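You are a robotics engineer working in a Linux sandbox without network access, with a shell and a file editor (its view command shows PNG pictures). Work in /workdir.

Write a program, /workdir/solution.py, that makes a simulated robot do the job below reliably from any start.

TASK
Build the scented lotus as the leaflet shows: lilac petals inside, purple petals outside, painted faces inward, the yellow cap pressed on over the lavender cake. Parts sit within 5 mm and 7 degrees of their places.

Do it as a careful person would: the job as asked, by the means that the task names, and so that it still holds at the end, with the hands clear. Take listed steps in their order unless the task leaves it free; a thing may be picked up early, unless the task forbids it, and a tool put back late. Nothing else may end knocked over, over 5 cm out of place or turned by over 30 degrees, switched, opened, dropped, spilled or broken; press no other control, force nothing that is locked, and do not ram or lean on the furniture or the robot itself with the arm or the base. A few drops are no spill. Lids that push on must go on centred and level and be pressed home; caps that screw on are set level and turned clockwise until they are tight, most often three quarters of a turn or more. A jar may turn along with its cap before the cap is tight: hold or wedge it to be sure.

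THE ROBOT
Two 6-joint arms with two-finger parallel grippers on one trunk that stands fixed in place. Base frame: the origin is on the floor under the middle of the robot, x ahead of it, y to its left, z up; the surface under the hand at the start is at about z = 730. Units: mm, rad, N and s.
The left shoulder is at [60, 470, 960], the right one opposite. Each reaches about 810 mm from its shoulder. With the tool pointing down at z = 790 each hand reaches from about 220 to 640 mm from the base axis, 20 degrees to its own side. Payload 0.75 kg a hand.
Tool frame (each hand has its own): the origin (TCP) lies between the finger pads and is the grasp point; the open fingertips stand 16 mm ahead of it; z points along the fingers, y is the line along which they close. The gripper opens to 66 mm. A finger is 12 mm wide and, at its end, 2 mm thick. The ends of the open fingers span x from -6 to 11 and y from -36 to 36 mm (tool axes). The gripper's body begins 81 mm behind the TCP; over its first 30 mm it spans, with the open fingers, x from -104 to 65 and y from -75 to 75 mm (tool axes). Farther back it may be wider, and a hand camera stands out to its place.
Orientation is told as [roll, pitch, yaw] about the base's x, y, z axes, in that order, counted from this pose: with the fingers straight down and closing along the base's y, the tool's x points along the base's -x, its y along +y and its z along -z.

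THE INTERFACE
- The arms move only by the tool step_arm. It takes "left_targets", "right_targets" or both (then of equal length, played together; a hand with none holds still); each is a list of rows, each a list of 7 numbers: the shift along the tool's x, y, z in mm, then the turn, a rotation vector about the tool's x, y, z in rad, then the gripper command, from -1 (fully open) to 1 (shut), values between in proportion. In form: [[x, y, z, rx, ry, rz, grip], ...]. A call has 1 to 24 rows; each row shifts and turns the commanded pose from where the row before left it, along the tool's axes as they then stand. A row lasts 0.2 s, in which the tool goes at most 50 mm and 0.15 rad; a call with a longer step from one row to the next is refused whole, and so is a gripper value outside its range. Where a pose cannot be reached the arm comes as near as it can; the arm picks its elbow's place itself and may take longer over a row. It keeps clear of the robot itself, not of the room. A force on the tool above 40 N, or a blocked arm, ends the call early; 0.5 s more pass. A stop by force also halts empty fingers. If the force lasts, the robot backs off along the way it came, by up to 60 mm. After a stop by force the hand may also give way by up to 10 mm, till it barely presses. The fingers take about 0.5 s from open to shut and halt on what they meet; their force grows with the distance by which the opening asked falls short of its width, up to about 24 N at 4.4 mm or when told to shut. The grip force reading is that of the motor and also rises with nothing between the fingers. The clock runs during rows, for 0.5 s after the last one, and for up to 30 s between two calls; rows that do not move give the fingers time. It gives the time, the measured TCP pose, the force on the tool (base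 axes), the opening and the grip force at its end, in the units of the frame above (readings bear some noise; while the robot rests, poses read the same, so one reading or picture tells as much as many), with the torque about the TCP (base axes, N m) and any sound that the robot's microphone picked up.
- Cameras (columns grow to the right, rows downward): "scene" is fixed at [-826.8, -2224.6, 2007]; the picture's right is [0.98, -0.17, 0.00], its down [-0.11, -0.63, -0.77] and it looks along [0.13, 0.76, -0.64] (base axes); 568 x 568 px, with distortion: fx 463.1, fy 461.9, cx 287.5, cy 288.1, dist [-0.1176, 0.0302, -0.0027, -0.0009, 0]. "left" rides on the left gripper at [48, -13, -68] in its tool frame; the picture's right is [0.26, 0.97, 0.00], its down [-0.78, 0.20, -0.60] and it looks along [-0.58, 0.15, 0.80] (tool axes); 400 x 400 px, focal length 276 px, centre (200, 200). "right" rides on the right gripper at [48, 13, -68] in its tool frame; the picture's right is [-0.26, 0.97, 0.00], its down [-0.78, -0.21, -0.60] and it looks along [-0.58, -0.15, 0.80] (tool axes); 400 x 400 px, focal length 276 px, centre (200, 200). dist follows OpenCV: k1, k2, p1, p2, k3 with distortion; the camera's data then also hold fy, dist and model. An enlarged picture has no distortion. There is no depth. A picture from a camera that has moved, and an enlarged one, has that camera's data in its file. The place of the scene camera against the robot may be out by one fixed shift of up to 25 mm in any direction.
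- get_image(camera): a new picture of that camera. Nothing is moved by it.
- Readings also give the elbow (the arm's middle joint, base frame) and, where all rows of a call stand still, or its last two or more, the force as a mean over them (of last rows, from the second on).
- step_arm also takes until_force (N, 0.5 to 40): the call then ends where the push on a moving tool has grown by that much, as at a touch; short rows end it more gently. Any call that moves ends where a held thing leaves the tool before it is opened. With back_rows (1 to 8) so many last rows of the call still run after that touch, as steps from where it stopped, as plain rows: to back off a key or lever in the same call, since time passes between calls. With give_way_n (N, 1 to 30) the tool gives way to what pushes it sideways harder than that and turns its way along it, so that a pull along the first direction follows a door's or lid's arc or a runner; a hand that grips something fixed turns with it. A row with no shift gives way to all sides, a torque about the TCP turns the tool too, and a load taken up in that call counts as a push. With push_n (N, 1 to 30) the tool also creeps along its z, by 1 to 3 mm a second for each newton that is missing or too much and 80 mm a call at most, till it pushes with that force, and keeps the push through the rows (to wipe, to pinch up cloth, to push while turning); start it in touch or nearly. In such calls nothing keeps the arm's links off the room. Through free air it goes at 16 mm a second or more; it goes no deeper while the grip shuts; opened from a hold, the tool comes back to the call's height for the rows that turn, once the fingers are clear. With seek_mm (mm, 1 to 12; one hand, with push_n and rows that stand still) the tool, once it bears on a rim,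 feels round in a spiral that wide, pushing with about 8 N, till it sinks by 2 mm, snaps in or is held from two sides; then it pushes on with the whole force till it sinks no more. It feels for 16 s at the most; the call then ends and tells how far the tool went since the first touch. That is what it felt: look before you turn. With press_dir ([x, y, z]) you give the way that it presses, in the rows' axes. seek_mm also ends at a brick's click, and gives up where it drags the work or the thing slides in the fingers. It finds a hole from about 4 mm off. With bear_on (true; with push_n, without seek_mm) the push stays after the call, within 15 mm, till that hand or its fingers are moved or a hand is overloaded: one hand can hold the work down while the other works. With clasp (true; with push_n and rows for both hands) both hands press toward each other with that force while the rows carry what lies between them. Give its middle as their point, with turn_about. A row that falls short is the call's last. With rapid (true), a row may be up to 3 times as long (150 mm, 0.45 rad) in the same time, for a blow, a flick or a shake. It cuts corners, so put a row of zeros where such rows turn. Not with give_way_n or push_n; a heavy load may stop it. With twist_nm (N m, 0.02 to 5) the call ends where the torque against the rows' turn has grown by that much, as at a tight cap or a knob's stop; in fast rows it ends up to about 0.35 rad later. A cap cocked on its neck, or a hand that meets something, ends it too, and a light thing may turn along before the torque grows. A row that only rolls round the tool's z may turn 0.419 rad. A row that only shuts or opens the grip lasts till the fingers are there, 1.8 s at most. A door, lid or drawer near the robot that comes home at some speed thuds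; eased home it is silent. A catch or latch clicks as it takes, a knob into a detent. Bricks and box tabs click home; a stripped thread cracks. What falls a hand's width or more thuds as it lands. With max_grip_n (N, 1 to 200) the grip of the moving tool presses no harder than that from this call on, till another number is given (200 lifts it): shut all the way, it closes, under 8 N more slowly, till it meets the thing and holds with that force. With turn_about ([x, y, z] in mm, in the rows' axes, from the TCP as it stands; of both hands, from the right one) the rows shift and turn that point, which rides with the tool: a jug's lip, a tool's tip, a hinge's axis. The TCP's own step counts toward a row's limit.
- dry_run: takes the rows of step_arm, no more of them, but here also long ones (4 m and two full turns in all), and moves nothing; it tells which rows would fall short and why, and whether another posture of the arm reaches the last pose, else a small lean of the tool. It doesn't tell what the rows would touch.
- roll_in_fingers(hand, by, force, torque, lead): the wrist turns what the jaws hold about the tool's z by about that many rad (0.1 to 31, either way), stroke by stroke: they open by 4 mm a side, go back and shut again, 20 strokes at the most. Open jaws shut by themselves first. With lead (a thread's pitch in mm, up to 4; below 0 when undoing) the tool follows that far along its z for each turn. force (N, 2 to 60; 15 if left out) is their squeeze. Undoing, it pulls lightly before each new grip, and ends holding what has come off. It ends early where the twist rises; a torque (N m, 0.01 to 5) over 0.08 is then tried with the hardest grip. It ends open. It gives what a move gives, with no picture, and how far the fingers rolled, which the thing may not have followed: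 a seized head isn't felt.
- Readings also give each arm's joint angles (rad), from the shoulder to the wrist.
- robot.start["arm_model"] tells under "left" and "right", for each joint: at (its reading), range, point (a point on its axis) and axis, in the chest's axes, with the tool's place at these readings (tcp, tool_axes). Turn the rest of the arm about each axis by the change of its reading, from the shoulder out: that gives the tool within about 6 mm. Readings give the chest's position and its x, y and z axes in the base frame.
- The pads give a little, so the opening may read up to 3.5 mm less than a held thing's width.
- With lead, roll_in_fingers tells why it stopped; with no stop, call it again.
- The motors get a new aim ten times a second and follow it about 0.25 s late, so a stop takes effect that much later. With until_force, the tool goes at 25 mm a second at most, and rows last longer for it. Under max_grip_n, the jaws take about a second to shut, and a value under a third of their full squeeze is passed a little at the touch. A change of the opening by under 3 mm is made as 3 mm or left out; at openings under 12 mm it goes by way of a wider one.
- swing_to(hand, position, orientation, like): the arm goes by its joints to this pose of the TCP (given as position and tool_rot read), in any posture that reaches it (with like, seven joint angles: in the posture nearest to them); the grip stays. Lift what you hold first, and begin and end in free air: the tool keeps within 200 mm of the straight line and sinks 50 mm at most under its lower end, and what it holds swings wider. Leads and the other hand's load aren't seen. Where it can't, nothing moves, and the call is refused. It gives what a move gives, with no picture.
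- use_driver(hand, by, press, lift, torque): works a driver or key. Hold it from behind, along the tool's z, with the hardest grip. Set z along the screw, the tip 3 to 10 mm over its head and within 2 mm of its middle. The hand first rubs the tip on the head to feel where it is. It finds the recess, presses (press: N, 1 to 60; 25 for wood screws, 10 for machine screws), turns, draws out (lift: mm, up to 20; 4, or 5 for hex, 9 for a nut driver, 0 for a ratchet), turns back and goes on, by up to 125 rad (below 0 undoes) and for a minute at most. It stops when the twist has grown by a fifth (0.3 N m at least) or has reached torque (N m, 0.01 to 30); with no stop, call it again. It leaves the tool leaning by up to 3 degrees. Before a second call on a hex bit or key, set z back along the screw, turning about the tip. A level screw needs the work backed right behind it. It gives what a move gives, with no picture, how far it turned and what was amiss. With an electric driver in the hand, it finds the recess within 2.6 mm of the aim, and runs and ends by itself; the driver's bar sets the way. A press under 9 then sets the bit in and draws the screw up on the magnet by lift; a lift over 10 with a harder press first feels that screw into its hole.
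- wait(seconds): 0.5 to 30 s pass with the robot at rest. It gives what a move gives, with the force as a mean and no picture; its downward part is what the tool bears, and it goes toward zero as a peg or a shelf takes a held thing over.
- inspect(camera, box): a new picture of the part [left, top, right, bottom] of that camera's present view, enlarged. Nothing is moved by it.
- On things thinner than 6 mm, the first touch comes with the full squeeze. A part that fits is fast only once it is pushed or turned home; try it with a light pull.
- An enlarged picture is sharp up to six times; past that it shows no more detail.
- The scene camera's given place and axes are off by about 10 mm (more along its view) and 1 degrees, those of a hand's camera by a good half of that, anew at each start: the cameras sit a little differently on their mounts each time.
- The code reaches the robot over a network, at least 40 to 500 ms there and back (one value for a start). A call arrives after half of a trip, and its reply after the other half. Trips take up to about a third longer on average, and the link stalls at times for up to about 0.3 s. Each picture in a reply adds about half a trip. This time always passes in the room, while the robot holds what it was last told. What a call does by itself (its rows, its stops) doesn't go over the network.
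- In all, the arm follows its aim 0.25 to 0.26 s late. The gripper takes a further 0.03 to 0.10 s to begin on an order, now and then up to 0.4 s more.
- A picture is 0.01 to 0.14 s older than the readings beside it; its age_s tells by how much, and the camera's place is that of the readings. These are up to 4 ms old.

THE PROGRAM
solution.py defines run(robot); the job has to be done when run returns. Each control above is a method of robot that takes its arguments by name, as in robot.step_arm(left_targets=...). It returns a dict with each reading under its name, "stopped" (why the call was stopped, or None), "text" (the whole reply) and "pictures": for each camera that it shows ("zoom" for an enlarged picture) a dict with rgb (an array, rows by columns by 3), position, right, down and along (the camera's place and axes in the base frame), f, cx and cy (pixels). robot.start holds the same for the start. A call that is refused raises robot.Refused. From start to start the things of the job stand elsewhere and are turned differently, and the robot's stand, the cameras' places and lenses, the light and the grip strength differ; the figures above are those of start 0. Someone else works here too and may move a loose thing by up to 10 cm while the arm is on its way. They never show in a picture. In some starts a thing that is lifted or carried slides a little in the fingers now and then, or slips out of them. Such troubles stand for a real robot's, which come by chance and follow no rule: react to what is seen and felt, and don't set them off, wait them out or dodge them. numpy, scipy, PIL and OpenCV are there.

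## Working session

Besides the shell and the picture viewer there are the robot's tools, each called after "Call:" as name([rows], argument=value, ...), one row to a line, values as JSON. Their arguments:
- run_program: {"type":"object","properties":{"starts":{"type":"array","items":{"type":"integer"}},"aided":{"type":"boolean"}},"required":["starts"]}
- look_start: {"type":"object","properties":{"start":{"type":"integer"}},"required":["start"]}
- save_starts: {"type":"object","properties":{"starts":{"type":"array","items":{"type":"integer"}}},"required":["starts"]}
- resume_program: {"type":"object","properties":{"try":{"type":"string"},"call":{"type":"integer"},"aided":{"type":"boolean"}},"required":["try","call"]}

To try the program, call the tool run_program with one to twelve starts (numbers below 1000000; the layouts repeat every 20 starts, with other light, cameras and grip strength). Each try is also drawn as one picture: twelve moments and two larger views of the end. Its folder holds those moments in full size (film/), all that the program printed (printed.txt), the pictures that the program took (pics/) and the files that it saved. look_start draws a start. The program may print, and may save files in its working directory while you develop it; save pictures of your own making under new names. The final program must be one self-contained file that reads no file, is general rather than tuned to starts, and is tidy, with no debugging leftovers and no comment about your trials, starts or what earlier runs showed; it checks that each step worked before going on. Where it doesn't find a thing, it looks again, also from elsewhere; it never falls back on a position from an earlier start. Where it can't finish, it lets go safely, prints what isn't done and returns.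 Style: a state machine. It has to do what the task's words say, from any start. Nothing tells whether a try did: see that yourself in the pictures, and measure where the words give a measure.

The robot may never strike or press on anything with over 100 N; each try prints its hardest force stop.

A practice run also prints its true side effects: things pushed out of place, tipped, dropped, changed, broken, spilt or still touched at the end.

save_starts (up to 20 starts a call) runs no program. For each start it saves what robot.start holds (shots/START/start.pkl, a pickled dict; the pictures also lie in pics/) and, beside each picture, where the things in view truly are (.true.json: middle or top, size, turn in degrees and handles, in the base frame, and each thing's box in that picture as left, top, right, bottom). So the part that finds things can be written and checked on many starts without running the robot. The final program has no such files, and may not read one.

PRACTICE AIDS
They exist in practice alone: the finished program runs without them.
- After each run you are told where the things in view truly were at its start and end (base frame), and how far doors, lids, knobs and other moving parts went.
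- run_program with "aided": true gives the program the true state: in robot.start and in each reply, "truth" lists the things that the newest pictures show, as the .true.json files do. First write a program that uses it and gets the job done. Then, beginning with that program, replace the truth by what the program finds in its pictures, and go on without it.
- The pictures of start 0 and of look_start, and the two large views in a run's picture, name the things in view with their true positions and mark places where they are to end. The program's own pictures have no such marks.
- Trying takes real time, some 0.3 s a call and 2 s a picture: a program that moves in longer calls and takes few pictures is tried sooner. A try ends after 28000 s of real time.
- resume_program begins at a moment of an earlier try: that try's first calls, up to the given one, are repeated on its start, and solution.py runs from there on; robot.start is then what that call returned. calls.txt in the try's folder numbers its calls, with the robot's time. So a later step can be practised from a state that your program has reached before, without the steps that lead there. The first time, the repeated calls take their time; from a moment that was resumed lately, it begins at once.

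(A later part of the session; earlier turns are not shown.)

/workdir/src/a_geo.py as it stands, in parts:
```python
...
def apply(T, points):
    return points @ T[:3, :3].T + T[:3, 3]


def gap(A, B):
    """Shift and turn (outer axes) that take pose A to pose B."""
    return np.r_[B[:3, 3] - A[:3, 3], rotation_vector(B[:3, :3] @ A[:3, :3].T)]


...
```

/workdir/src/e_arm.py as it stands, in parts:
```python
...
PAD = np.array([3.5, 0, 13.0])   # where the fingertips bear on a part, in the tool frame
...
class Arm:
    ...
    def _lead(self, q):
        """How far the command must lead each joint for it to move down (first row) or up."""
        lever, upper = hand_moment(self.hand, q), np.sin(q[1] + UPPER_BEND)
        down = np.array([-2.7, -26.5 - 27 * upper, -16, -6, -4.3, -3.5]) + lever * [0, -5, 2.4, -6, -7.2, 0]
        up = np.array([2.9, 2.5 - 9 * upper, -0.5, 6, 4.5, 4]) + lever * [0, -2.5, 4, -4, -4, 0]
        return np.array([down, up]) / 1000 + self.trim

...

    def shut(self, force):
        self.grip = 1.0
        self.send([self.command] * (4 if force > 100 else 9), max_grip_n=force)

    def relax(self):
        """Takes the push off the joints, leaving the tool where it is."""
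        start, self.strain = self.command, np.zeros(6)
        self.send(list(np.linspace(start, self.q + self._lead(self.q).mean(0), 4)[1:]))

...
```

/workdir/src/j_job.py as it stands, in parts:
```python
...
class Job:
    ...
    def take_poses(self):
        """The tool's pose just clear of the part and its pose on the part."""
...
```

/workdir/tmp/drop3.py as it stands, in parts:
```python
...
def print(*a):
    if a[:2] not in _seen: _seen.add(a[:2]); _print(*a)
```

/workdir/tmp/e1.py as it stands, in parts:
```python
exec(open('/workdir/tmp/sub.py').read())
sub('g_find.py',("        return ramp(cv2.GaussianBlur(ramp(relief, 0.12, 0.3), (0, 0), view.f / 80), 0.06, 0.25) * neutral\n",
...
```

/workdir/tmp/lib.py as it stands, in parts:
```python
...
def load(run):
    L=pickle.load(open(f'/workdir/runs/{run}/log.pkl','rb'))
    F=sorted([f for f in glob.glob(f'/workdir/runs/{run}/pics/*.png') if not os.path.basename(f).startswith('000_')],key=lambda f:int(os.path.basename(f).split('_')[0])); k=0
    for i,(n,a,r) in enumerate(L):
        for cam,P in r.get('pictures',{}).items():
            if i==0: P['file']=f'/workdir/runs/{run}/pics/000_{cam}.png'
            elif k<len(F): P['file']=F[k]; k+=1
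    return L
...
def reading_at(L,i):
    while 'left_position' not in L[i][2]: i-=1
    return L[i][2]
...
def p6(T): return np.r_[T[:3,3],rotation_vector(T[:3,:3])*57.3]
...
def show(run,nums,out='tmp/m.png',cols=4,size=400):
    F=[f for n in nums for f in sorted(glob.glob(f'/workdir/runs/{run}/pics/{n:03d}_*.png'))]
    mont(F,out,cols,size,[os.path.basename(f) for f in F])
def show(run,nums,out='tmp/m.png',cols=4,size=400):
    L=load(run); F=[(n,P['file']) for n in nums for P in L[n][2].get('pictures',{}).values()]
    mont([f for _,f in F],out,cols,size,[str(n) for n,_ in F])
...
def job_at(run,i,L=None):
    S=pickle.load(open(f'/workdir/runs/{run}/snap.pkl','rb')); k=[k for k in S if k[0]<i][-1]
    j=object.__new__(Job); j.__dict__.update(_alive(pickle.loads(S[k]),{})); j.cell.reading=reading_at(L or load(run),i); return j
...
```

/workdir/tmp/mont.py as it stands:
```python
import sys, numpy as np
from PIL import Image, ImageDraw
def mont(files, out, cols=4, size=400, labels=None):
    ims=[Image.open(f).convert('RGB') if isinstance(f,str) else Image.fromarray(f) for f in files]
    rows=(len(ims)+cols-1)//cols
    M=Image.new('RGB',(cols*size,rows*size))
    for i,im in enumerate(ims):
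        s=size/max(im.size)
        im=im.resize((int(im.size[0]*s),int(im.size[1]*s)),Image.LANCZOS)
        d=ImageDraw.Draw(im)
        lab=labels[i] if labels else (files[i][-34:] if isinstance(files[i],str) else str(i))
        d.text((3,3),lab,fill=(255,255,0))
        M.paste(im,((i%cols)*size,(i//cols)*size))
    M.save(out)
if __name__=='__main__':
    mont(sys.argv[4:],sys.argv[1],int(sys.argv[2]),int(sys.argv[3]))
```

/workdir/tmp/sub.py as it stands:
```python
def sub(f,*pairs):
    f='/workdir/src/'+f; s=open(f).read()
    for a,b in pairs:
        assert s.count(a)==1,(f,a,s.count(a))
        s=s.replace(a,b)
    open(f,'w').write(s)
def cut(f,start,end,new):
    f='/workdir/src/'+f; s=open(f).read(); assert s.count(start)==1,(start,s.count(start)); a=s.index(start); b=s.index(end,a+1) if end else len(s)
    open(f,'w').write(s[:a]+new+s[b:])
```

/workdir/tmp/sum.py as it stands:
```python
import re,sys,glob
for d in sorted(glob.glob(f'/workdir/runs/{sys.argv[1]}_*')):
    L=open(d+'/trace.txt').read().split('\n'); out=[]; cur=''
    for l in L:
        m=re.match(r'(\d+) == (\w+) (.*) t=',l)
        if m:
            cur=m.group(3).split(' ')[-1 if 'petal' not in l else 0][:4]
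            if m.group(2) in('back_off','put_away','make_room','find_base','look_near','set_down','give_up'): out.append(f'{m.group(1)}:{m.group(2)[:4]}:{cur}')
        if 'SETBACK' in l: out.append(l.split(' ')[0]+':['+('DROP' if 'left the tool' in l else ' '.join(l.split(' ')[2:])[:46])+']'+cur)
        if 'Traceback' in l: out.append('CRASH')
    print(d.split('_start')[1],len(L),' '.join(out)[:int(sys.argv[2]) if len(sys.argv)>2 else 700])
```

Call:
run_program(starts=[226,227,228,229,230,231,232,233,234,235,236,237])

```text
start 226: the program ran to its end; ended at 1418 s after 704 calls; force stops 0; side effects: none; picture: runs/055_start226/film.png
truly, at the start (base frame, mm): scent cup middle [518.0, 260.0, 752.0], turned -35.0 degrees; lilac petal middle [408.0, 255.0, 810.0], turned -90.0 degrees; lilac petal middle [468.0, 292.0, 810.0], turned -90.0 degrees; lilac petal middle [528.0, 329.0, 810.0], turned -90.0 degrees; lilac petal middle [588.0, 366.0, 810.0], turned -90.0 degrees; lilac petal middle [648.0, 403.0, 810.0], turned -90.0 degrees; purple petal middle [401.0, -195.0, 825.0], turned -90.0 degrees; purple petal middle [461.0, -232.0, 825.0], turned -90.0 degrees; purple petal middle [521.0, -269.0, 825.0], turned -90.0 degrees; purple petal middle [581.0, -306.0, 825.0], turned -90.0 degrees; purple petal middle [641.0, -343.0, 825.0], turned -90.0 degrees; flower heart cap middle [562.0, 186.0, 754.0], turned -30.0 degrees; grey craft board middle [530.0, 30.0, 744.0], turned -90.0 degrees; lotus base middle [565.0, 30.0, 764.0], turned -90.0 degrees
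truly, at the end (base frame, mm): scent cup middle [565.0, 23.0, 776.0], turned 144.0 degrees; lilac petal middle [520.0, 55.0, 833.0], turned 54.0 degrees; lilac petal middle [520.0, -10.0, 833.0], turned 126.0 degrees; lilac petal middle [581.0, -29.0, 833.0], turned -162.0 degrees; lilac petal middle [619.0, 23.0, 833.0], turned -90.0 degrees; lilac petal middle [581.0, 75.0, 833.0], turned -18.0 degrees; purple petal middle [451.0, 22.0, 835.0], turned 90.0 degrees; purple petal middle [528.0, 131.0, 835.0], turned 18.0 degrees; purple petal middle [656.0, 90.0, 835.0], turned -54.0 degrees; purple petal middle [657.0, -43.0, 835.0], turned -126.0 degrees; purple petal middle [531.0, -86.0, 835.0], turned 162.0 degrees; flower heart cap middle [565.0, 23.0, 798.0], turned 11.0 degrees
The lotus is built.
last: 702 == stop purple petal t=1409 built 13

start 227: the program ran to its end; ended at 1483 s after 705 calls; force stops 0; side effects: none; picture: runs/055_start227/film.png
truly, at the start (base frame, mm): scent cup middle [329.0, 434.0, 752.0], turned 54.0 degrees; lavender cake middle [593.0, 223.0, 754.0], turned 37.0 degrees; lilac petal middle [308.0, 305.0, 810.0], turned -90.0 degrees; lilac petal middle [368.0, 342.0, 810.0], turned -90.0 degrees; lilac petal middle [428.0, 379.0, 810.0], turned -90.0 degrees; lilac petal middle [488.0, 416.0, 810.0], turned -90.0 degrees; lilac petal middle [548.0, 453.0, 810.0], turned -90.0 degrees; purple petal middle [301.0, -145.0, 825.0], turned -90.0 degrees; purple petal middle [361.0, -182.0, 825.0], turned -90.0 degrees; purple petal middle [421.0, -219.0, 825.0], turned -90.0 degrees; purple petal middle [481.0, -256.0, 825.0], turned -90.0 degrees; purple petal middle [541.0, -293.0, 825.0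], turned -90.0 degrees; flower heart cap middle [550.0, -208.0, 754.0], turned -3.0 degrees; lotus base middle [465.0, 80.0, 764.0], turned -90.0 degrees; grey craft board middle [430.0, 80.0, 744.0], turned -90.0 degrees; scented lotus leaflet middle [745.0, 56.0, 863.0], turned -89.0 degrees
truly, at the end (base frame, mm): scent cup middle [464.0, 77.0, 776.0], turned -44.0 degrees; lilac petal middle [419.0, 108.0, 833.0], turned 54.0 degrees; lilac petal middle [420.0, 44.0, 833.0], turned 126.0 degrees; lilac petal middle [481.0, 24.0, 833.0], turned -162.0 degrees; lilac petal middle [519.0, 77.0, 833.0], turned -90.0 degrees; lilac petal middle [481.0, 129.0, 833.0], turned -18.0 degrees; purple petal middle [350.0, 76.0, 835.0], turned 90.0 degrees; purple petal middle [429.0, 185.0, 835.0], turned 18.0 degrees; purple petal middle [556.0, 143.0, 835.0], turned -54.0 degrees; purple petal middle [556.0, 10.0, 835.0], turned -126.0 degrees; purple petal middle [429.0, -32.0, 835.0], turned 162.0 degrees; flower heart cap middle [464.0, 77.0, 798.0], turned 120.0 degrees
The lotus is built.
last: 703 == stop purple petal t=1475 built 13

start 228: the program ran to its end; ended at 1351 s after 674 calls; force stops 0; side effects: none; picture: runs/055_start228/film.png
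truly, at the start (base frame, mm): scent cup middle [361.0, 367.0, 752.0], turned -36.0 degrees; lavender cake middle [593.0, 341.0, 754.0], turned -20.0 degrees; lilac petal middle [308.0, 255.0, 810.0], turned -90.0 degrees; lilac petal middle [368.0, 292.0, 810.0], turned -90.0 degrees; lilac petal middle [428.0, 329.0, 810.0], turned -90.0 degrees; lilac petal middle [488.0, 366.0, 810.0], turned -90.0 degrees; lilac petal middle [548.0, 403.0, 810.0], turned -90.0 degrees; purple petal middle [301.0, -195.0, 825.0], turned -90.0 degrees; purple petal middle [361.0, -232.0, 825.0], turned -90.0 degrees; purple petal middle [421.0, -269.0, 825.0], turned -90.0 degrees; purple petal middle [481.0, -306.0, 825.0], turned -90.0 degrees; purple petal middle [541.0, -343.0, 825.0], turned -90.0 degrees; flower heart cap middle [295.0, 4.0, 754.0], turned -91.0 degrees; lotus base middle [465.0, 30.0, 764.0], turned -90.0 degrees; grey craft board middle [430.0, 30.0, 744.0], turned -90.0 degrees
truly, at the end (base frame, mm): scent cup middle [461.0, 24.0, 776.0], turned 25.0 degrees; lilac petal middle [416.0, 56.0, 833.0], turned 54.0 degrees; lilac petal middle [417.0, -8.0, 833.0], turned 126.0 degrees; lilac petal middle [478.0, -28.0, 833.0], turned -162.0 degrees; lilac petal middle [515.0, 24.0, 833.0], turned -90.0 degrees; lilac petal middle [478.0, 76.0, 833.0], turned -18.0 degrees; purple petal middle [347.0, 23.0, 835.0], turned 90.0 degrees; purple petal middle [425.0, 132.0, 835.0], turned 18.0 degrees; purple petal middle [552.0, 91.0, 835.0], turned -54.0 degrees; purple petal middle [553.0, -42.0, 835.0], turned -126.0 degrees; purple petal middle [426.0, -84.0, 835.0], turned 162.0 degrees; flower heart cap middle [461.0, 24.0, 798.0], turned -69.0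 degrees
The lotus is built.
last: 672 == stop purple petal t=1342 built 13

start 229: the program ran to its end; ended at 1356 s after 680 calls; force stops 0; side effects: none; picture: runs/055_start229/film.png
truly, at the start (base frame, mm): scent cup middle [399.0, 386.0, 752.0], turned 84.0 degrees; lavender cake middle [495.0, 474.0, 745.0], turned -6.0 degrees; lilac petal middle [358.0, 255.0, 810.0], turned -90.0 degrees; lilac petal middle [418.0, 292.0, 810.0], turned -90.0 degrees; lilac petal middle [478.0, 329.0, 810.0], turned -90.0 degrees; lilac petal middle [538.0, 366.0, 810.0], turned -90.0 degrees; lilac petal middle [598.0, 403.0, 810.0], turned -90.0 degrees; purple petal middle [351.0, -195.0, 825.0], turned -90.0 degrees; purple petal middle [411.0, -232.0, 825.0], turned -90.0 degrees; purple petal middle [471.0, -269.0, 825.0], turned -90.0 degrees; purple petal middle [531.0, -306.0, 825.0], turned -90.0 degrees; purple petal middle [591.0, -343.0, 825.0], turned -90.0 degrees; flower heart cap middle [450.0, -136.0, 754.0], turned 36.0 degrees; grey craft board middle [480.0, 30.0, 744.0], turned -90.0 degrees; lotus base middle [515.0, 30.0, 764.0], turned -90.0 degrees
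truly, at the end (base frame, mm): scent cup middle [515.0, 26.0, 776.0], turned 116.0 degrees; lilac petal middle [470.0, 58.0, 833.0], turned 54.0 degrees; lilac petal middle [471.0, -6.0, 833.0], turned 126.0 degrees; lilac petal middle [532.0, -26.0, 833.0], turned -162.0 degrees; lilac petal middle [570.0, 26.0, 833.0], turned -90.0 degrees; lilac petal middle [532.0, 78.0, 833.0], turned -18.0 degrees; purple petal middle [401.0, 26.0, 835.0], turned 90.0 degrees; purple petal middle [479.0, 134.0, 835.0], turned 18.0 degrees; purple petal middle [607.0, 93.0, 835.0], turned -54.0 degrees; purple petal middle [607.0, -40.0, 835.0], turned -126.0 degrees; purple petal middle [480.0, -82.0, 835.0], turned 162.0 degrees; flower heart cap middle [515.0, 26.0, 798.0], turned 165.0 degrees
The lotus is built.
last: 678 == stop purple petal t=1348 built 13

start 230: the program ran to its end; ended at 1449 s after 673 calls; force stops 0; side effects: none; picture: runs/055_start230/film.png
truly, at the start (base frame, mm): scent cup middle [351.0, 226.0, 752.0], turned -20.0 degrees; lavender cake middle [317.0, 29.0, 754.0], turned -36.0 degrees; lilac petal middle [308.0, 255.0, 810.0], turned -90.0 degrees; lilac petal middle [368.0, 292.0, 810.0], turned -90.0 degrees; lilac petal middle [428.0, 329.0, 810.0], turned -90.0 degrees; lilac petal middle [488.0, 366.0, 810.0], turned -90.0 degrees; lilac petal middle [548.0, 403.0, 810.0], turned -90.0 degrees; purple petal middle [301.0, -195.0, 825.0], turned -90.0 degrees; purple petal middle [361.0, -232.0, 825.0], turned -90.0 degrees; purple petal middle [421.0, -269.0, 825.0], turned -90.0 degrees; purple petal middle [481.0, -306.0, 825.0], turned -90.0 degrees; purple petal middle [541.0, -343.0, 825.0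], turned -90.0 degrees; flower heart cap middle [563.0, -154.0, 754.0], turned -44.0 degrees; lotus base middle [465.0, 30.0, 764.0], turned -90.0 degrees; grey craft board middle [430.0, 30.0, 744.0], turned -90.0 degrees
truly, at the end (base frame, mm): scent cup middle [464.0, 20.0, 776.0], turned -133.0 degrees; lilac petal middle [420.0, 53.0, 833.0], turned 54.0 degrees; lilac petal middle [420.0, -12.0, 833.0], turned 126.0 degrees; lilac petal middle [481.0, -31.0, 833.0], turned -162.0 degrees; lilac petal middle [519.0, 20.0, 833.0], turned -90.0 degrees; lilac petal middle [481.0, 73.0, 833.0], turned -18.0 degrees; purple petal middle [351.0, 21.0, 835.0], turned 90.0 degrees; purple petal middle [429.0, 129.0, 835.0], turned 18.0 degrees; purple petal middle [556.0, 87.0, 835.0], turned -54.0 degrees; purple petal middle [556.0, -46.0, 835.0], turned -126.0 degrees; purple petal middle [429.0, -87.0, 835.0], turned 162.0 degrees; flower heart cap middle [464.0, 20.0, 798.0], turned -14.0 degrees
The lotus is built.
last: 671 == stop purple petal t=1441 built 13

start 231: the program ran to its end; ended at 1552 s after 716 calls; force stops 0; side effects: none; picture: runs/055_start231/film.png
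truly, at the start (base frame, mm): scent cup middle [347.0, 142.0, 752.0], turned -92.0 degrees; lavender cake middle [419.0, 289.0, 754.0], turned -6.0 degrees; lilac petal middle [358.0, 305.0, 810.0], turned -90.0 degrees; lilac petal middle [418.0, 342.0, 810.0], turned -90.0 degrees; lilac petal middle [478.0, 379.0, 810.0], turned -90.0 degrees; lilac petal middle [537.0, 416.0, 810.0], turned -90.0 degrees; lilac petal middle [598.0, 453.0, 810.0], turned -90.0 degrees; purple petal middle [351.0, -145.0, 825.0], turned -90.0 degrees; purple petal middle [411.0, -182.0, 825.0], turned -90.0 degrees; purple petal middle [471.0, -219.0, 825.0], turned -90.0 degrees; purple petal middle [531.0, -256.0, 825.0], turned -90.0 degrees; purple petal middle [591.0, -293.0, 825.0], turned -90.0 degrees; flower heart cap middle [582.0, -189.0, 754.0], turned 171.0 degrees; lotus base middle [515.0, 80.0, 764.0], turned -90.0 degrees; grey craft board middle [480.0, 80.0, 744.0], turned -90.0 degrees
truly, at the end (base frame, mm): scent cup middle [512.0, 75.0, 776.0], turned 135.0 degrees; lilac petal middle [468.0, 106.0, 833.0], turned 54.0 degrees; lilac petal middle [468.0, 42.0, 833.0], turned 126.0 degrees; lilac petal middle [529.0, 22.0, 833.0], turned -162.0 degrees; lilac petal middle [567.0, 75.0, 833.0], turned -90.0 degrees; lilac petal middle [529.0, 127.0, 833.0], turned -18.0 degrees; purple petal middle [399.0, 73.0, 835.0], turned 90.0 degrees; purple petal middle [476.0, 182.0, 835.0], turned 18.0 degrees; purple petal middle [604.0, 142.0, 835.0], turned -54.0 degrees; purple petal middle [605.0, 9.0, 835.0], turned -126.0 degrees; purple petal middle [479.0, -34.0, 835.0], turned 162.0 degrees; flower heart cap middle [512.0, 75.0, 798.0], turned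 -111.0 degrees
Setback: the yellow cap is not where it was
The lotus is built.
last: 714 == stop purple petal t=1543 built 13

start 232: the program ran to its end; ended at 1849 s after 801 calls; force stops 0; side effects: none; picture: runs/055_start232/film.png
truly, at the start (base frame, mm): scent cup middle [485.0, 452.0, 749.0], turned 17.0 degrees; lavender cake middle [498.0, 228.0, 754.0], turned -152.0 degrees; lilac petal middle [308.0, 255.0, 810.0], turned -90.0 degrees; lilac petal middle [368.0, 292.0, 810.0], turned -90.0 degrees; lilac petal middle [428.0, 329.0, 810.0], turned -90.0 degrees; lilac petal middle [488.0, 366.0, 810.0], turned -90.0 degrees; lilac petal middle [548.0, 403.0, 810.0], turned -90.0 degrees; purple petal middle [301.0, -195.0, 825.0], turned -90.0 degrees; purple petal middle [361.0, -232.0, 825.0], turned -90.0 degrees; purple petal middle [421.0, -269.0, 825.0], turned -90.0 degrees; purple petal middle [481.0, -306.0, 825.0], turned -90.0 degrees; purple petal middle [541.0, -343.0, 825.0], turned -90.0 degrees; flower heart cap middle [449.0, -197.0, 754.0], turned 68.0 degrees; lotus base middle [465.0, 30.0, 764.0], turned -90.0 degrees; grey craft board middle [430.0, 30.0, 744.0], turned -90.0 degrees
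truly, at the end (base frame, mm): scent cup middle [463.0, 25.0, 776.0], turned 34.0 degrees; lilac petal middle [418.0, 56.0, 833.0], turned 54.0 degrees; lilac petal middle [419.0, -8.0, 833.0], turned 126.0 degrees; lilac petal middle [480.0, -27.0, 833.0], turned -162.0 degrees; lilac petal middle [518.0, 25.0, 833.0], turned -90.0 degrees; lilac petal middle [479.0, 77.0, 833.0], turned -18.0 degrees; purple petal middle [349.0, 24.0, 835.0], turned 90.0 degrees; purple petal middle [427.0, 132.0, 835.0], turned 18.0 degrees; purple petal middle [554.0, 92.0, 835.0], turned -54.0 degrees; purple petal middle [555.0, -42.0, 835.0], turned -126.0 degrees; purple petal middle [428.0, -84.0, 835.0], turned 162.0 degrees; flower heart cap middle [463.0, 25.0, 798.0], turned -68.0 degrees
Setback: the scent cup is not where it was
Setback: the lavender cake is not between the fingers
The lotus is built.
last: 799 == stop purple petal t=1840 built 13

start 233: the program ran to its end; ended at 1363 s after 694 calls; force stops 0; side effects: none; picture: runs/055_start233/film.png
truly, at the start (base frame, mm): scent cup middle [522.0, 252.0, 752.0], turned 53.0 degrees; lavender cake middle [304.0, -32.0, 754.0], turned -174.0 degrees; lilac petal middle [308.0, 255.0, 810.0], turned -90.0 degrees; lilac petal middle [368.0, 292.0, 810.0], turned -90.0 degrees; lilac petal middle [428.0, 329.0, 810.0], turned -90.0 degrees; lilac petal middle [488.0, 366.0, 810.0], turned -90.0 degrees; lilac petal middle [548.0, 403.0, 810.0], turned -90.0 degrees; purple petal middle [301.0, -195.0, 825.0], turned -90.0 degrees; purple petal middle [361.0, -232.0, 825.0], turned -90.0 degrees; purple petal middle [421.0, -269.0, 825.0], turned -90.0 degrees; purple petal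 middle [481.0, -306.0, 825.0], turned -90.0 degrees; purple petal middle [541.0, -343.0, 825.0], turned -90.0 degrees; flower heart cap middle [403.0, -139.0, 754.0], turned 105.0 degrees; lotus base middle [465.0, 30.0, 764.0], turned -90.0 degrees; grey craft board middle [430.0, 30.0, 744.0], turned -90.0 degrees
truly, at the end (base frame, mm): scent cup middle [463.0, 15.0, 776.0], turned 78.0 degrees; lilac petal middle [418.0, 47.0, 833.0], turned 54.0 degrees; lilac petal middle [419.0, -18.0, 833.0], turned 126.0 degrees; lilac petal middle [480.0, -37.0, 833.0], turned -162.0 degrees; lilac petal middle [518.0, 15.0, 833.0], turned -90.0 degrees; lilac petal middle [479.0, 67.0, 833.0], turned -18.0 degrees; purple petal middle [349.0, 14.0, 835.0], turned 90.0 degrees; purple petal middle [427.0, 122.0, 835.0], turned 18.0 degrees; purple petal middle [554.0, 82.0, 835.0], turned -54.0 degrees; purple petal middle [555.0, -51.0, 835.0], turned -126.0 degrees; purple petal middle [429.0, -94.0, 835.0], turned 162.0 degrees; flower heart cap middle [463.0, 15.0, 798.0], turned -51.0 degrees
Setback: the right arm was stopped: stopped in row 8 (right hand): the held thing left the tool; the commanded pose is 
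The lotus is built.
last: 692 == stop purple petal t=1356 built 13

start 234: the program ran to its end; ended at 1476 s after 747 calls; force stops 0; side effects: none; picture: runs/055_start234/film.png
truly, at the start (base frame, mm): scent cup middle [525.0, 261.0, 752.0], turned 78.0 degrees; lavender cake middle [730.0, 375.0, 745.0], turned 96.0 degrees; lilac petal middle [408.0, 255.0, 810.0], turned -90.0 degrees; lilac petal middle [468.0, 292.0, 810.0], turned -90.0 degrees; lilac petal middle [528.0, 329.0, 810.0], turned -90.0 degrees; lilac petal middle [588.0, 366.0, 810.0], turned -90.0 degrees; lilac petal middle [648.0, 403.0, 810.0], turned -90.0 degrees; purple petal middle [401.0, -195.0, 825.0], turned -90.0 degrees; purple petal middle [461.0, -232.0, 825.0], turned -90.0 degrees; purple petal middle [521.0, -269.0, 825.0], turned -90.0 degrees; purple petal middle [581.0, -306.0, 825.0], turned -90.0 degrees; purple petal middle [641.0, -343.0, 825.0], turned -90.0 degrees; flower heart cap middle [589.0, -140.0, 754.0], turned -51.0 degrees; grey craft board middle [530.0, 30.0, 744.0], turned -90.0 degrees; lotus base middle [565.0, 30.0, 764.0], turned -90.0 degrees
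truly, at the end (base frame, mm): scent cup middle [567.0, 22.0, 776.0], turned -91.0 degrees; lilac petal middle [523.0, -9.0, 833.0], turned 126.0 degrees; lilac petal middle [584.0, -29.0, 833.0], turned -162.0 degrees; lilac petal middle [622.0, 23.0, 833.0], turned -90.0 degrees; lilac petal middle [584.0, 75.0, 833.0], turned -18.0 degrees; lilac petal middle [522.0, 54.0, 833.0], turned 54.0 degrees; purple petal middle [453.0, 22.0, 835.0], turned 90.0 degrees; purple petal middle [532.0, 131.0, 835.0], turned 18.0 degrees; purple petal middle [659.0, 90.0, 835.0], turned -54.0 degrees; purple petal middle [659.0, -44.0, 835.0], turned -126.0 degrees; purple petal middle [532.0, -86.0, 835.0], turned 162.0 degrees; flower heart cap middle [567.0, 22.0, 798.0], turned 29.0 degrees
The lotus is built.
last: 745 == stop purple petal t=1468 built 13

start 235: the program ran to its end; ended at 1505 s after 668 calls; force stops 0; side effects: none; picture: runs/055_start235/film.png
truly, at the start (base frame, mm): scent cup middle [581.0, 316.0, 752.0], turned -86.0 degrees; lavender cake middle [504.0, 431.0, 754.0], turned -22.0 degrees; lilac petal middle [308.0, 255.0, 810.0], turned -90.0 degrees; lilac petal middle [368.0, 292.0, 810.0], turned -90.0 degrees; lilac petal middle [428.0, 329.0, 810.0], turned -90.0 degrees; lilac petal middle [488.0, 366.0, 810.0], turned -90.0 degrees; lilac petal middle [548.0, 403.0, 810.0], turned -90.0 degrees; purple petal middle [301.0, -195.0, 825.0], turned -90.0 degrees; purple petal middle [361.0, -232.0, 825.0], turned -90.0 degrees; purple petal middle [421.0, -269.0, 825.0], turned -90.0 degrees; purple petal middle [481.0, -306.0, 825.0], turned -90.0 degrees; purple petal middle [541.0, -343.0, 825.0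], turned -90.0 degrees; flower heart cap middle [477.0, -169.0, 754.0], turned -175.0 degrees; lotus base middle [465.0, 30.0, 764.0], turned -90.0 degrees; grey craft board middle [430.0, 30.0, 744.0], turned -90.0 degrees; scented lotus leaflet middle [726.0, 2.0, 863.0], turned -90.0 degrees
truly, at the end (base frame, mm): scent cup middle [463.0, 26.0, 776.0], turned 154.0 degrees; lilac petal middle [419.0, 59.0, 833.0], turned 54.0 degrees; lilac petal middle [418.0, -5.0, 833.0], turned 126.0 degrees; lilac petal middle [480.0, -25.0, 833.0], turned -162.0 degrees; lilac petal middle [518.0, 27.0, 833.0], turned -90.0 degrees; lilac petal middle [480.0, 79.0, 833.0], turned -18.0 degrees; purple petal middle [349.0, 27.0, 835.0], turned 90.0 degrees; purple petal middle [428.0, 135.0, 835.0], turned 18.0 degrees; purple petal middle [555.0, 94.0, 835.0], turned -54.0 degrees; purple petal middle [555.0, -40.0, 835.0], turned -126.0 degrees; purple petal middle [428.0, -81.0, 835.0], turned 162.0 degrees; flower heart cap middle [463.0, 26.0, 798.0], turned 74.0 degrees
The lotus is built.
last: 666 == stop purple petal t=1496 built 13

start 236: the program ran to its end; ended at 1383 s after 673 calls; force stops 0; side effects: none; picture: runs/055_start236/film.png
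truly, at the start (base frame, mm): scent cup middle [353.0, -134.0, 752.0], turned 170.0 degrees; lavender cake middle [539.0, 278.0, 754.0], turned -149.0 degrees; lilac petal middle [308.0, 255.0, 810.0], turned -90.0 degrees; lilac petal middle [368.0, 292.0, 810.0], turned -90.0 degrees; lilac petal middle [428.0, 329.0, 810.0], turned -90.0 degrees; lilac petal middle [488.0, 366.0, 810.0], turned -90.0 degrees; lilac petal middle [548.0, 403.0, 810.0], turned -90.0 degrees; purple petal middle [301.0, -195.0, 825.0], turned -90.0 degrees; purple petal middle [361.0, -232.0, 825.0], turned -90.0 degrees; purple petal middle [421.0, -269.0, 825.0], turned -90.0 degrees; purple petal middle [481.0, -306.0, 825.0], turned -90.0 degrees; purple petal middle [541.0, -343.0, 825.0], turned -90.0 degrees; flower heart cap middle [362.0, -347.0, 754.0], turned 93.0 degrees; lotus base middle [465.0, 30.0, 764.0], turned -90.0 degrees; grey craft board middle [430.0, 30.0, 744.0], turned -90.0 degrees
truly, at the end (base frame, mm): scent cup middle [461.0, 25.0, 776.0], turned -2.0 degrees; lilac petal middle [417.0, 56.0, 833.0], turned 54.0 degrees; lilac petal middle [417.0, -8.0, 833.0], turned 126.0 degrees; lilac petal middle [478.0, -28.0, 833.0], turned -162.0 degrees; lilac petal middle [516.0, 24.0, 833.0], turned -90.0 degrees; lilac petal middle [479.0, 76.0, 833.0], turned -18.0 degrees; purple petal middle [348.0, 25.0, 835.0], turned 90.0 degrees; purple petal middle [427.0, 132.0, 835.0], turned 18.0 degrees; purple petal middle [554.0, 91.0, 835.0], turned -54.0 degrees; purple petal middle [553.0, -43.0, 835.0], turned -126.0 degrees; purple petal middle [426.0, -84.0, 835.0], turned 162.0 degrees; flower heart cap middle [461.0, 25.0, 798.0], turned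 35.0 degrees
The lotus is built.
last: 671 == stop purple petal t=1374 built 13

start 237: the program ran to its end; ended at 1519 s after 798 calls; force stops 0; side effects: none; picture: runs/055_start237/film.png
truly, at the start (base frame, mm): scent cup middle [455.0, 505.0, 752.0], turned 65.0 degrees; lavender cake middle [588.0, 440.0, 754.0], turned -130.0 degrees; lilac petal middle [358.0, 355.0, 810.0], turned -90.0 degrees; lilac petal middle [418.0, 392.0, 810.0], turned -90.0 degrees; lilac petal middle [478.0, 429.0, 810.0], turned -90.0 degrees; lilac petal middle [538.0, 466.0, 810.0], turned -90.0 degrees; lilac petal middle [598.0, 503.0, 810.0], turned -90.0 degrees; purple petal middle [351.0, -95.0, 825.0], turned -90.0 degrees; purple petal middle [411.0, -132.0, 825.0], turned -90.0 degrees; purple petal middle [471.0, -169.0, 825.0], turned -90.0 degrees; purple petal middle [531.0, -206.0, 825.0], turned -90.0 degrees; purple petal middle [591.0, -243.0, 825.0], turned -90.0 degrees; flower heart cap middle [313.0, -8.0, 754.0], turned -107.0 degrees; grey craft board middle [480.0, 130.0, 744.0], turned -90.0 degrees; lotus base middle [515.0, 130.0, 764.0], turned -90.0 degrees
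truly, at the end (base frame, mm): scent cup middle [515.0, 127.0, 776.0], turned -111.0 degrees; lilac petal middle [472.0, 159.0, 833.0], turned 54.0 degrees; lilac petal middle [471.0, 95.0, 833.0], turned 126.0 degrees; lilac petal middle [533.0, 75.0, 833.0], turned -162.0 degrees; lilac petal middle [571.0, 127.0, 833.0], turned -90.0 degrees; lilac petal middle [532.0, 179.0, 833.0], turned -18.0 degrees; purple petal middle [402.0, 127.0, 835.0], turned 90.0 degrees; purple petal middle [481.0, 235.0, 835.0], turned 18.0 degrees; purple petal middle [607.0, 194.0, 835.0], turned -54.0 degrees; purple petal middle [608.0, 61.0, 835.0], turned -126.0 degrees; purple petal middle [481.0, 18.0, 835.0], turned 162.0 degrees; flower heart cap middle [515.0, 127.0, 798.0], turned -45.0 degrees
The lotus is built.
last: 796 == stop purple petal t=1510 built 13
```

```bash
cd /workdir; python3 tmp/sum.py 055 150; for s in 233 232; do echo == $s; grep -n -B8 -A14 SETBACK runs/055_start$s/trace.txt | cut -c1-190 | head -70; done
```

```text
226 608 322:back:lila 529:back:purp 537:back:purp 546:back:purp
227 591 224:back:lila
228 584 231:back:lila 586:back:purp
229 569 101:set_:cake
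230 567 
231 595 133:[the yellow cap is not where it was]cap 135:look:cap 166:back:cap
232 716 60:[the scent cup is not where it was]cup 63:look:cup 125:[the lavender cake is not between the fingers]cake 321:back:lila 430:back:lila 437:back:lila
233 578 302:[DROP]lila 305:find:lila
234 636 94:make:cake 114:back:lila 201:back:cap 439:back:lila 539:back:purp
235 572 223:back:lila 330:back:lila
236 570 229:back:lila
237 678 175:back:lila 534:back:purp 680:back:purp 689:back:purp
== 233
224-291 seated lilac petal 0.80 220 [-0.5  0.3 -1.4 -0.2  2.6 -0.6]
225-291 == choose lilac petal t=563
226-291 == turn_base lilac petal t=563
227-293 stroke right [-0.2  0.1 -1. ] [ 0.8 -0.6 -0.2] 2.65
228-295 base 0.70 499 [ 1.2 -0.3 -0.6 -0.1  0.1  0. ]
229-298 leg 29.90 [-0.6  0.4  0.2  0.3  0.1  0.5] [9.2, 15.7, 1.3] [-0.26, -0.04, 0.13]
230-299 leg 30.60 [ 6.4 -7.1 -1.  -1.  -0.5  0.7] [-2.6, -10.3, 10.5] [0.11, 0.12, 0.31]
231-300 leg 31.30 [ 2.9 -5.7 -0.7 -1.1 -0.2  0.5] [-5.9, -18.0, 11.8] [0.32, 0.07, 0.27]
232:302 SETBACK the right arm was stopped: stopped in row 8 (right hand): the held thing left the tool; the commanded pose is now the measured one
233-302 == recover lilac petal t=587
234-305 == choose lilac petal t=592
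235-305 == find_base lilac petal t=592
236-309 base 0.65 936 [ 0.1  0.1  2.  -0.   0.   0.1]
237-309 == choose lilac petal t=600
238-309 == turn_base lilac petal t=600
239-311 stroke left [ 0.1  0.4 -0.9] [-0.3 -0.9 -0.4] 3.45
240-313 base 0.71 431 [ 0.1 -1.5 -1.3 -0.   0.3 -0.2]
241-317 leg 29.90 [-0.2  1.  -0.5  0.2  0.2  0.3] [-8.8, 8.4, 11.2] [-0.2, -0.21, -0.01]
242-318 leg 31.70 [-13.8 -10.3  -0.3  -0.5   1.4  -0. ] [-15.8, -0.3, 11.4] [-0.03, -0.15, 0.38]
243-322 base 0.66 483 [ 8.3  7.5 -1.5  0.1  0.4  8.1]
244-322 base now [-23.4  24.    0.    0.    0.  160.1]
245-322 == choose lilac petal t=622
246-322 == turn_base lilac petal t=622
== 232
13-46 == choose  t=95
14-46 == examine scent cup t=95
15-54 posture (0.84 0.84 698 [0.  0.3 0.9]) (0.84 0.84 696 [0.  0.3 0.9]) (0.84 0.84 695 [0.  0.3 0.9]) (0.84 0.84 701 [0.  0.3 1. ]) (0.84 0.84 699 [0.  0.3 1. ]) (0.84 0.84 698 [0.  0.3 0.
16-54 examined [481.4 454.6 748.8] [0.  0.3 0.9] [480.3 455.3 764.6]
17-54 == plan scent cup t=114
18-54 grasp left [ 0.2  0.  -1. ] 1.73 61.00 [466.   33.9 764.1]
19-54 == approach scent cup t=114
20-60 loose 0.10 712 [-0.9  1.5 -1.1  2.8  4.  -1.3] [481.5 455.4 747.9]
21:60 SETBACK the scent cup is not where it was
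22-60 == recover scent cup t=137
23-63 == choose scent cup t=145
24-63 == look_near scent cup t=145
25-72 found scent cup (0.78 [538.8 501.2 753.7]) (0.32 [303.6 254.3 782.1]) (0.30 [528.6 490.3 778.4])
26-72 parts (sce [539. 501. 741.] 0) (lav [497. 231. 740.] 0) (yel [ 452. -189.  740.] 0) (lil [365. 295. 743.] 1) (lil [423. 331. 743.] 1) (lil [545. 406. 744.] 4) (lil [483. 369. 744.] 0) 
27-72 == choose scent cup t=171
28-72 == examine scent cup t=171
29-79 posture (0.83 0.83 715 [0. 0. 1.]) (0.83 0.83 716 [ 0. -0.  1.]) (0.83 0.83 717 [0. 0. 1.]) (0.83 0.83 717 [0. 0. 1.]) (0.83 0.83 716 [0. 0. 1.]) (0.83 0.83 714 [ 0. -0.  1.])
30-79 examined [538.2 501.6 743.5] [0. 0. 1.] [536.5 498.1 762. ]
31-79 == plan scent cup t=186
32-79 grasp left [ 0.2  0.  -1. ] 1.49 61.00 [466.   33.9 764.1]
33-79 == approach scent cup t=186
34-85 loose 0.76 716 [ 0.9 -0.1 -0.6  0.6  0.3  0. ] [539.2 501.4 742.9]
35-85 == take scent cup t=204
--
61-114 posture (1.55 0.74 312 [-0. -0.  1.]) (1.55 0.74 311 [-0. -0.  1.]) (1.55 0.74 312 [-0. -0.  1.]) (1.55 0.74 313 [-0. -0.  1.]) (1.54 0.74 311 [-0. -0.  1.]) (1.54 0.74 312 [-0. -0.  
62-114 examined [497.1 230.9 755.6] [-0. -0.  1.] [496.4 230.7 755.7]
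63-114 == plan lavender cake t=260
64-114 grasp left [ 0.2  0.  -1. ] 0.38 49.00 [465.5  33.6 770.1]
65-114 == approach lavender cake t=260
66-119 loose 0.71 312 [-0.7  0.7  0.3  0.4  0.   0. ] [496.4 231.6 755.9]
67-119 == take lavender cake t=276
68-125 grip 0.00 0.00
69:125 SETBACK the lavender cake is not between the fingers
70-125 == recover lavender cake t=292
71-128 == choose lavender cake t=299
72-128 == examine lavender cake t=299
73-136 posture (1.55 0.74 313 [-0. -0.  1.]) (1.54 0.74 313 [-0. -0.  1.]) (1.54 0.74 313 [ 0. -0.  1.]) (1.54 0.74 313 [-0. -0.  1.]) (1.54 0.73 313 [-0. -0.  1.]) (1.54 0.74 312 [-0. -0.  
74-136 examined [499.  227.6 754.3] [-0. -0.  1.] [498.7 227.2 754.4]
75-136 == plan lavender cake t=311
76-136 grasp left [ 0.2  0.  -1. ] 0.38 49.00 [465.5  33.6 770.1]
77-136 == approach lavender cake t=311
78-141 loose 0.70 304 [-0.8  0.7  0.5  0.3  0.2  0. ] [498.2 228.2 754.8]
79-141 == take lavender cake t=328
80-143 grip 29.80 4.50
81-144 == carry lavender cake t=338
82-145 == align lavender cake t=342
83-147 base 0.72 899 [ 0.8 -0.8 -1.5 -0.2  0.3  0. ]
```

```bash
cd /workdir && cat > tmp/t1.py <<'E'
exec(open('/workdir/tmp/lib.py').read())
run='055_start232'; L=load(run)
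for a,b in ((119,126),(141,145)):
    j=job_at(run,a+1,L); arm=j.cell.arms['left']; j.arm=arm
    above,tool=j.take_poses(); print('tool',p6(tool),'pad',apply(tool,PAD))
    for i in range(a,b):
        j.cell.reading=r=reading_at(L,i)
        print(i,L[i][0],len(L[i][1].get('left_targets',[])),apply(arm.pose,PAD),gap(tool,arm.pose)*[1,1,1,57,57,57],r['left_wrist_force'],r['left_grip_width'],r['left_grasp_force'],r.get('heard'))
show(run,[118,119,140,141])
E
python3 tmp/t1.py; sed -n 15,60p runs/055_start232/trace.txt | cut -c1-160 | grep -n "base\|lower\|seated"
```

```text
tool [497.41 230.95 780.3   45.17 164.23  -3.95] pad [496.39 231.55 766.89]
119 inspect 0 [490.76 234.29 812.23] [-5.59  2.75 45.34 -0.05  0.12  0.17] [7.1, -4.7, -1.0] 48.0 0.1 None
120 step_arm 7 [499.04 229.97 769.9 ] [ 2.59 -1.54  3.02 -0.19 -0.25  0.1 ] [-5.8, 2.4, 3.2] 48.0 0.0 None
121 step_arm 4 [497.57 230.05 768.66] [ 1.18 -1.41  1.78 -0.39 -0.01  0.05] [1.0, -1.0, 1.7] 48.0 0.0 None
122 step_arm 4 [496.96 233.95 767.03] [0.58 2.33 0.14 0.29 0.01 0.14] [1.1, -0.9, 1.5] 48.0 0.0 None
123 step_arm 4 [495.22 232.37 765.77] [-1.11  0.78 -1.12  0.17  0.27  0.15] [-0.5, 1.0, 2.4] 48.0 0.0 None
124 step_arm 4 [499.82 229.09 769.68] [ 3.3  -2.36  2.81 -0.45 -0.56 -0.07] [0.8, -0.3, -4.9] 48.0 0.1 None
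125 step_arm 9 [504.08 227.02 779.38] [ 7.33 -4.27 12.52 -1.11 -1.57  0.11] [4.1, -2.4, -0.8] 0.0 0.0 None
tool [499.23 227.62 779.2   44.94 164.29  -3.93] pad [498.21 228.23 765.79]
141 inspect 0 [491.02 231.46 808.89] [-7.15  3.23 43.1   0.03  0.15  0.33] [6.7, -4.3, -3.1] 48.0 0.0 None
142 step_arm 7 [498.34 226.9  766.85] [ 0.09 -1.27  1.06 -0.25 -0.15  0.16] [-7.0, 3.1, 2.4] 48.0 0.0 None
143 step_arm 9 [500.19 227.36 766.71] [ 1.95 -0.75  0.92 -0.46 -0.16  0.29] [-2.4, 1.7, 3.7] 29.8 4.5 None
144 step_arm 9 [501.08 227.55 798.25] [ 2.83 -0.61 32.47 -0.29 -0.19  0.3 ] [0.6, 0.5, -4.5] 29.8 3.6 None
25:93 base 0.75 780 [-0.1 -1.1 -2.3  0.1  0.1 -0.1]
30:94 lower 15.10 0.00 [-0.9  0.6 17.7] [3.  3.7 1.7] 41.00 None
32:95 lower 2.60 0.00 [ 0.7 -0.2  3.4] [-1.6 -1.2  2.5] 41.00 None
34:96 lower -2 0 [ 0.1 -1.3  0.7] [6.2 9.4 4.4] 41.00 None
35:97 lower -2 4 [-0.5 -1.   0.2] [5.1 5.6 5.8] 41.00 None
36:99 base 0.76 673 [ 0.1 -0.3 -2.6 -0.   0.3  0. ]
43:107 base 0.68 1193 [-0.5  1.1 -1.   0.   0.2 -0. ]
44:107 seated scent cup 0.75 648 [-0.3 -0.1  1.1  0.2 -0.3  0. ]
```

View /workdir/tmp/m.png

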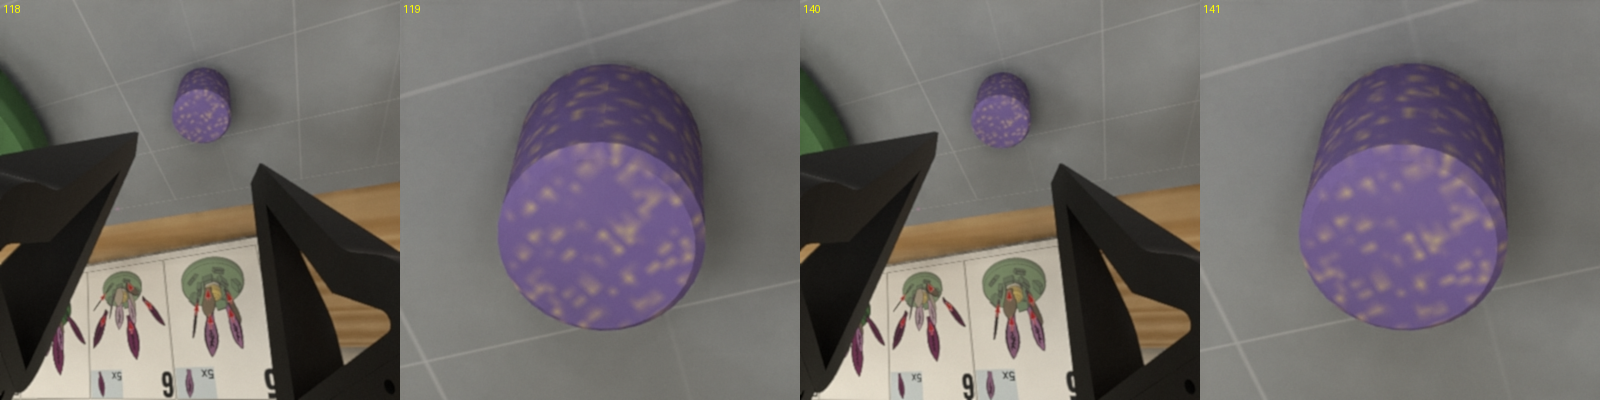

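```bash
cd /workdir && cat > tmp/t1.py <<'E'
exec(open('/workdir/tmp/lib.py').read())
run='055_start232'; L=load(run); M=pickle.load(open(f'runs/{run}/moves.pkl','rb'))
np.set_printoptions(precision=1)
for m in M:
    if 119<m['n']<126 or 141<m['n']<145:
        print(m['n'],'want',(m['path'][-1]-m['q0'])*1000,'got',(m['q1']-m['q0'])*1000,'cmd-q',(m['c1']-m['q1'])*1000)
        last=m
        if m['n']==124: q=np.array(L[125][2]['left_joint angles'])[[0,1,3,4,5,6]]; print('after shut',(q-m['q1'])*1000,'cmd-q',(m['c1']-q)*1000, m['trim']*1000)
# drift during all shuts
import collections
for run in sorted(glob.glob('runs/05[45]_start*')):
    run=os.path.basename(run); L=load(run); out=[]
    for i,(n,a,r) in enumerate(L):
        if n=='step_arm' and 'max_grip_n' in a:
            h='left' if 'left_targets' in a else 'right'
            d=np.array(r[h+'_position'])-np.array(reading_at(L,i-1)[h+'_position'])
            if a['max_grip_n']<100: out.append(round(float(d[2]),1))
            elif abs(d[2])>2.5: out.append(('p',round(float(d[2]),1)))
    print(run,out)
E
python3 tmp/t1.py
```

```text
120 want [ -0.  103.7 -10.4  -0.7 -94.9  -3.5] got [  0. 103. -21.   0. -89.  -2.] cmd-q [ -2.7  -3.9  -5.    3.7 -11.2  -5. ]
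121 want [ 0.   0.  10.6  0.  -5.9 -1.5] got [-1.  0.  5.  8. -3. -7.] cmd-q [-1.7 -4.7  6.2 -4.3 -8.2  2. ]
122 want [ 0.   0.   5.6 -8.7 -2.9  5.5] got [ -2.   0.   6. -15.   0.   9.] cmd-q [ 0.3 -4.7  1.   1.1 -8.6  0.1]
123 want [ 3.   0.   0.   6.3 -2.9 -3.5] got [3. 2. 1. 5. 0. 0.] cmd-q [ 2.9 -6.7 -0.   7.2 -9.1 -6.1]
124 want [ 0.  -1.3 -1.4  1.3 -2.9 -3.5] got [  0.  -2. -10.   5.  -6.  -7.] cmd-q [  2.9 -46.9  -7.    2.4  -3.5   0.4]
after shut [ -1. -17.  -4.   2.   0.   1.] cmd-q [  3.9 -29.9  -3.    0.4  -3.5  -0.6] [[ 0.   0.1  1.3  1.8 -0.5  0.8]
 [-0.   0.   1.1 -0.4  0.  -0.9]]
142 want [ -1.4 103.3 -19.7   1.3 -86.3  -8.7] got [  0. 101. -19.   4. -89.  -6.] cmd-q [ -4.1  -2.4 -15.    2.9  -3.4  -5.3]
144 want [  0.  -62.2 -11.6  -1.2  73.9   1.6] got [  0. -59. -16.  -5.  76.   4.] cmd-q [ -0.1 -49.8  -9.9   1.7   1.7   0.7]
054_start214 [0.8, 1.4, 0.2]
054_start215 [-0.3, -0.4, -1.4]
054_start216 [-2.0, -0.2, -0.6]
054_start217 [-1.4, -1.0, -3.9, -0.3]
054_start218 [-0.2, 0.6, -0.9]
054_start219 [-2.0, -1.2, 0.9]
054_start220 [-0.5, -2.3, 0.0, -0.4, -0.4, -0.3, -0.1]
054_start221 [-0.2, -0.3, -0.4, -0.3, -0.3, -0.9, -0.7, -0.9, -1.0, -2.9, 0.3]
054_start222 [-1.1, 0.6, -0.4, ('p', -2.9)]
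054_start223 [0.3, -1.6, 0.8]
054_start224 [-0.8, -0.6, -1.3]
054_start225 [-1.9, -2.4, 1.5]
055_start226 [1.3, 0.5, -0.4]
055_start227 [-0.8, -2.4, -1.3]
055_start228 [0.0, 0.2, 0.8]
055_start229 [-1.5, -1.2, -0.5, -2.8]
055_start230 [-0.1, 0.2, -0.2]
055_start231 [-0.8, -2.3, -0.2]
055_start232 [-0.8, 9.9, 0.1, 0.8]
055_start233 [0.0, -0.2, 0.0]
055_start234 [1.7, 0.5, 0.1]
055_start235 [0.6, -1.0, 2.5]
055_start236 [0.5, 0.4, -1.0]
055_start237 [-0.7, 1.5, -0.2]
```

```bash
cd /workdir && cat > tmp/t1.py <<'E'
exec(open('/workdir/tmp/lib.py').read())
np.set_printoptions(precision=1)
rows=[]
for run in sorted(glob.glob('runs/05[45]_start*')+glob.glob('runs/043_start*')):
    run=os.path.basename(run); L=load(run); M={m['n']:m for m in pickle.load(open(f'runs/{run}/moves.pkl','rb'))}
    for i,(n,a,r) in enumerate(L):
        if n=='step_arm' and 'max_grip_n' in a and i-1 in M:
            h='left' if 'left_targets' in a else 'right'; m=M[i-1]
            d=np.array(r[h+'_position'])-np.array(reading_at(L,i-1)[h+'_position'])
            q=np.array(r[h+'_joint angles'])[[0,1,3,4,5,6]]
            rows.append((a['max_grip_n']<100,(m['c1']-m['q1'])[1]*1000,(q-m['q1'])[1]*1000,d[2],m['state']=='take'))
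R=np.array(rows,float); R=R[R[:,4]>0]
for rnd in (1,0):
    for lift in (1,0):
        s=R[(R[:,0]==rnd)&((R[:,1]<-22)==lift)]
        print('round' if rnd else 'petal','lift' if lift else 'down',len(s),'dz pct',np.percentile(s[:,3],[0,10,50,90,100]) if len(s) else '', np.c_[s[:,1],s[:,2],s[:,3]].tolist().__repr__()[:0])
        if lift: print(np.c_[s[:,1],s[:,2],s[:,3]].T)
E
python3 tmp/t1.py
```

```text
round lift 24 dz pct [-0.4  0.4  1.1  2.3  9.9] 
[[-52.2 -46.2 -45.7 -50.8 -47.1 -50.6 -48.3 -47.3 -53.7 -50.5 -47.7 -45.8 -48.5 -48.7 -53.9 -49.3 -57.3 -48.6 -46.9 -49.  -51.3 -51.5 -44.1 -50. ]
 [ -4.   -2.   -4.   -1.   -1.   -7.   -4.   -4.   -4.   -2.   -3.   -2.   -2.   -3.   -2.   -3.  -10.   -2.  -17.   -2.   -3.   -2.   -2.   -3. ]
 [  1.3   1.1   5.1   1.    0.6   1.5   1.1   0.8   1.4   0.6   0.3   0.6   0.8   1.5   1.3  -0.4   0.2   0.8   9.9   0.8   1.7   2.5   0.5   1.5]]
round down 101 dz pct [-3.9 -1.9 -0.5  0.3  1.6] 
petal lift 16 dz pct [0.1 0.1 0.4 1.3 2. ] 
[[-45.4 -46.8 -47.7 -49.7 -45.4 -49.6 -56.6 -51.4 -56.1 -35.4 -58.2 -48.  -47.2 -53.  -53.4 -44.8]
 [ -2.    0.   -4.   -7.   -1.   -2.   -8.   -2.    0.    0.   -3.   -2.   -3.  -10.   -2.    0. ]
 [  0.7   0.2   0.1   2.    0.4   1.2   1.4   1.    0.1   0.1   0.3   0.3   0.2   0.2   0.9   0.6]]
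petal down 347 dz pct [-2.9 -1.3 -0.6 -0.3  0.4] 
```

```bash
cd /workdir && python3 - <<'E'
exec(open('tmp/sub.py').read())
sub('e_arm.py',('''    def shut(self, force):
        self.grip = 1.0
''','''    def shut(self, force):
        """Closes the fingers. An arm that was last lifting is relaxed first, or it would creep on upwards."""
        if (self.command - self.q - self._lead(self.q).mean(0))[1] < -0.01:
            self.relax()
        self.grip = 1.0
'''))
E
./build.sh; cp -r src tmp/src_056; grep -n "make_room\|put_away" runs/055_start23[47]/trace.txt | head; grep -n "== " runs/055_start237/trace.txt | awk '{print $3}' | sort | uniq -c | tr '\n' ' '
```

```text
2608 solution.py
runs/055_start234/trace.txt:50:94 == make_room lavender cake t=177
     18 align      13 approach       4 back_off       1 calibrate      13 carry      13 check      44 choose      17 enter       3 examine      13 plan      10 post_lookout      13 press      13 release       1 review       1 stop       1 survey      13 take      16 turn_base 
```

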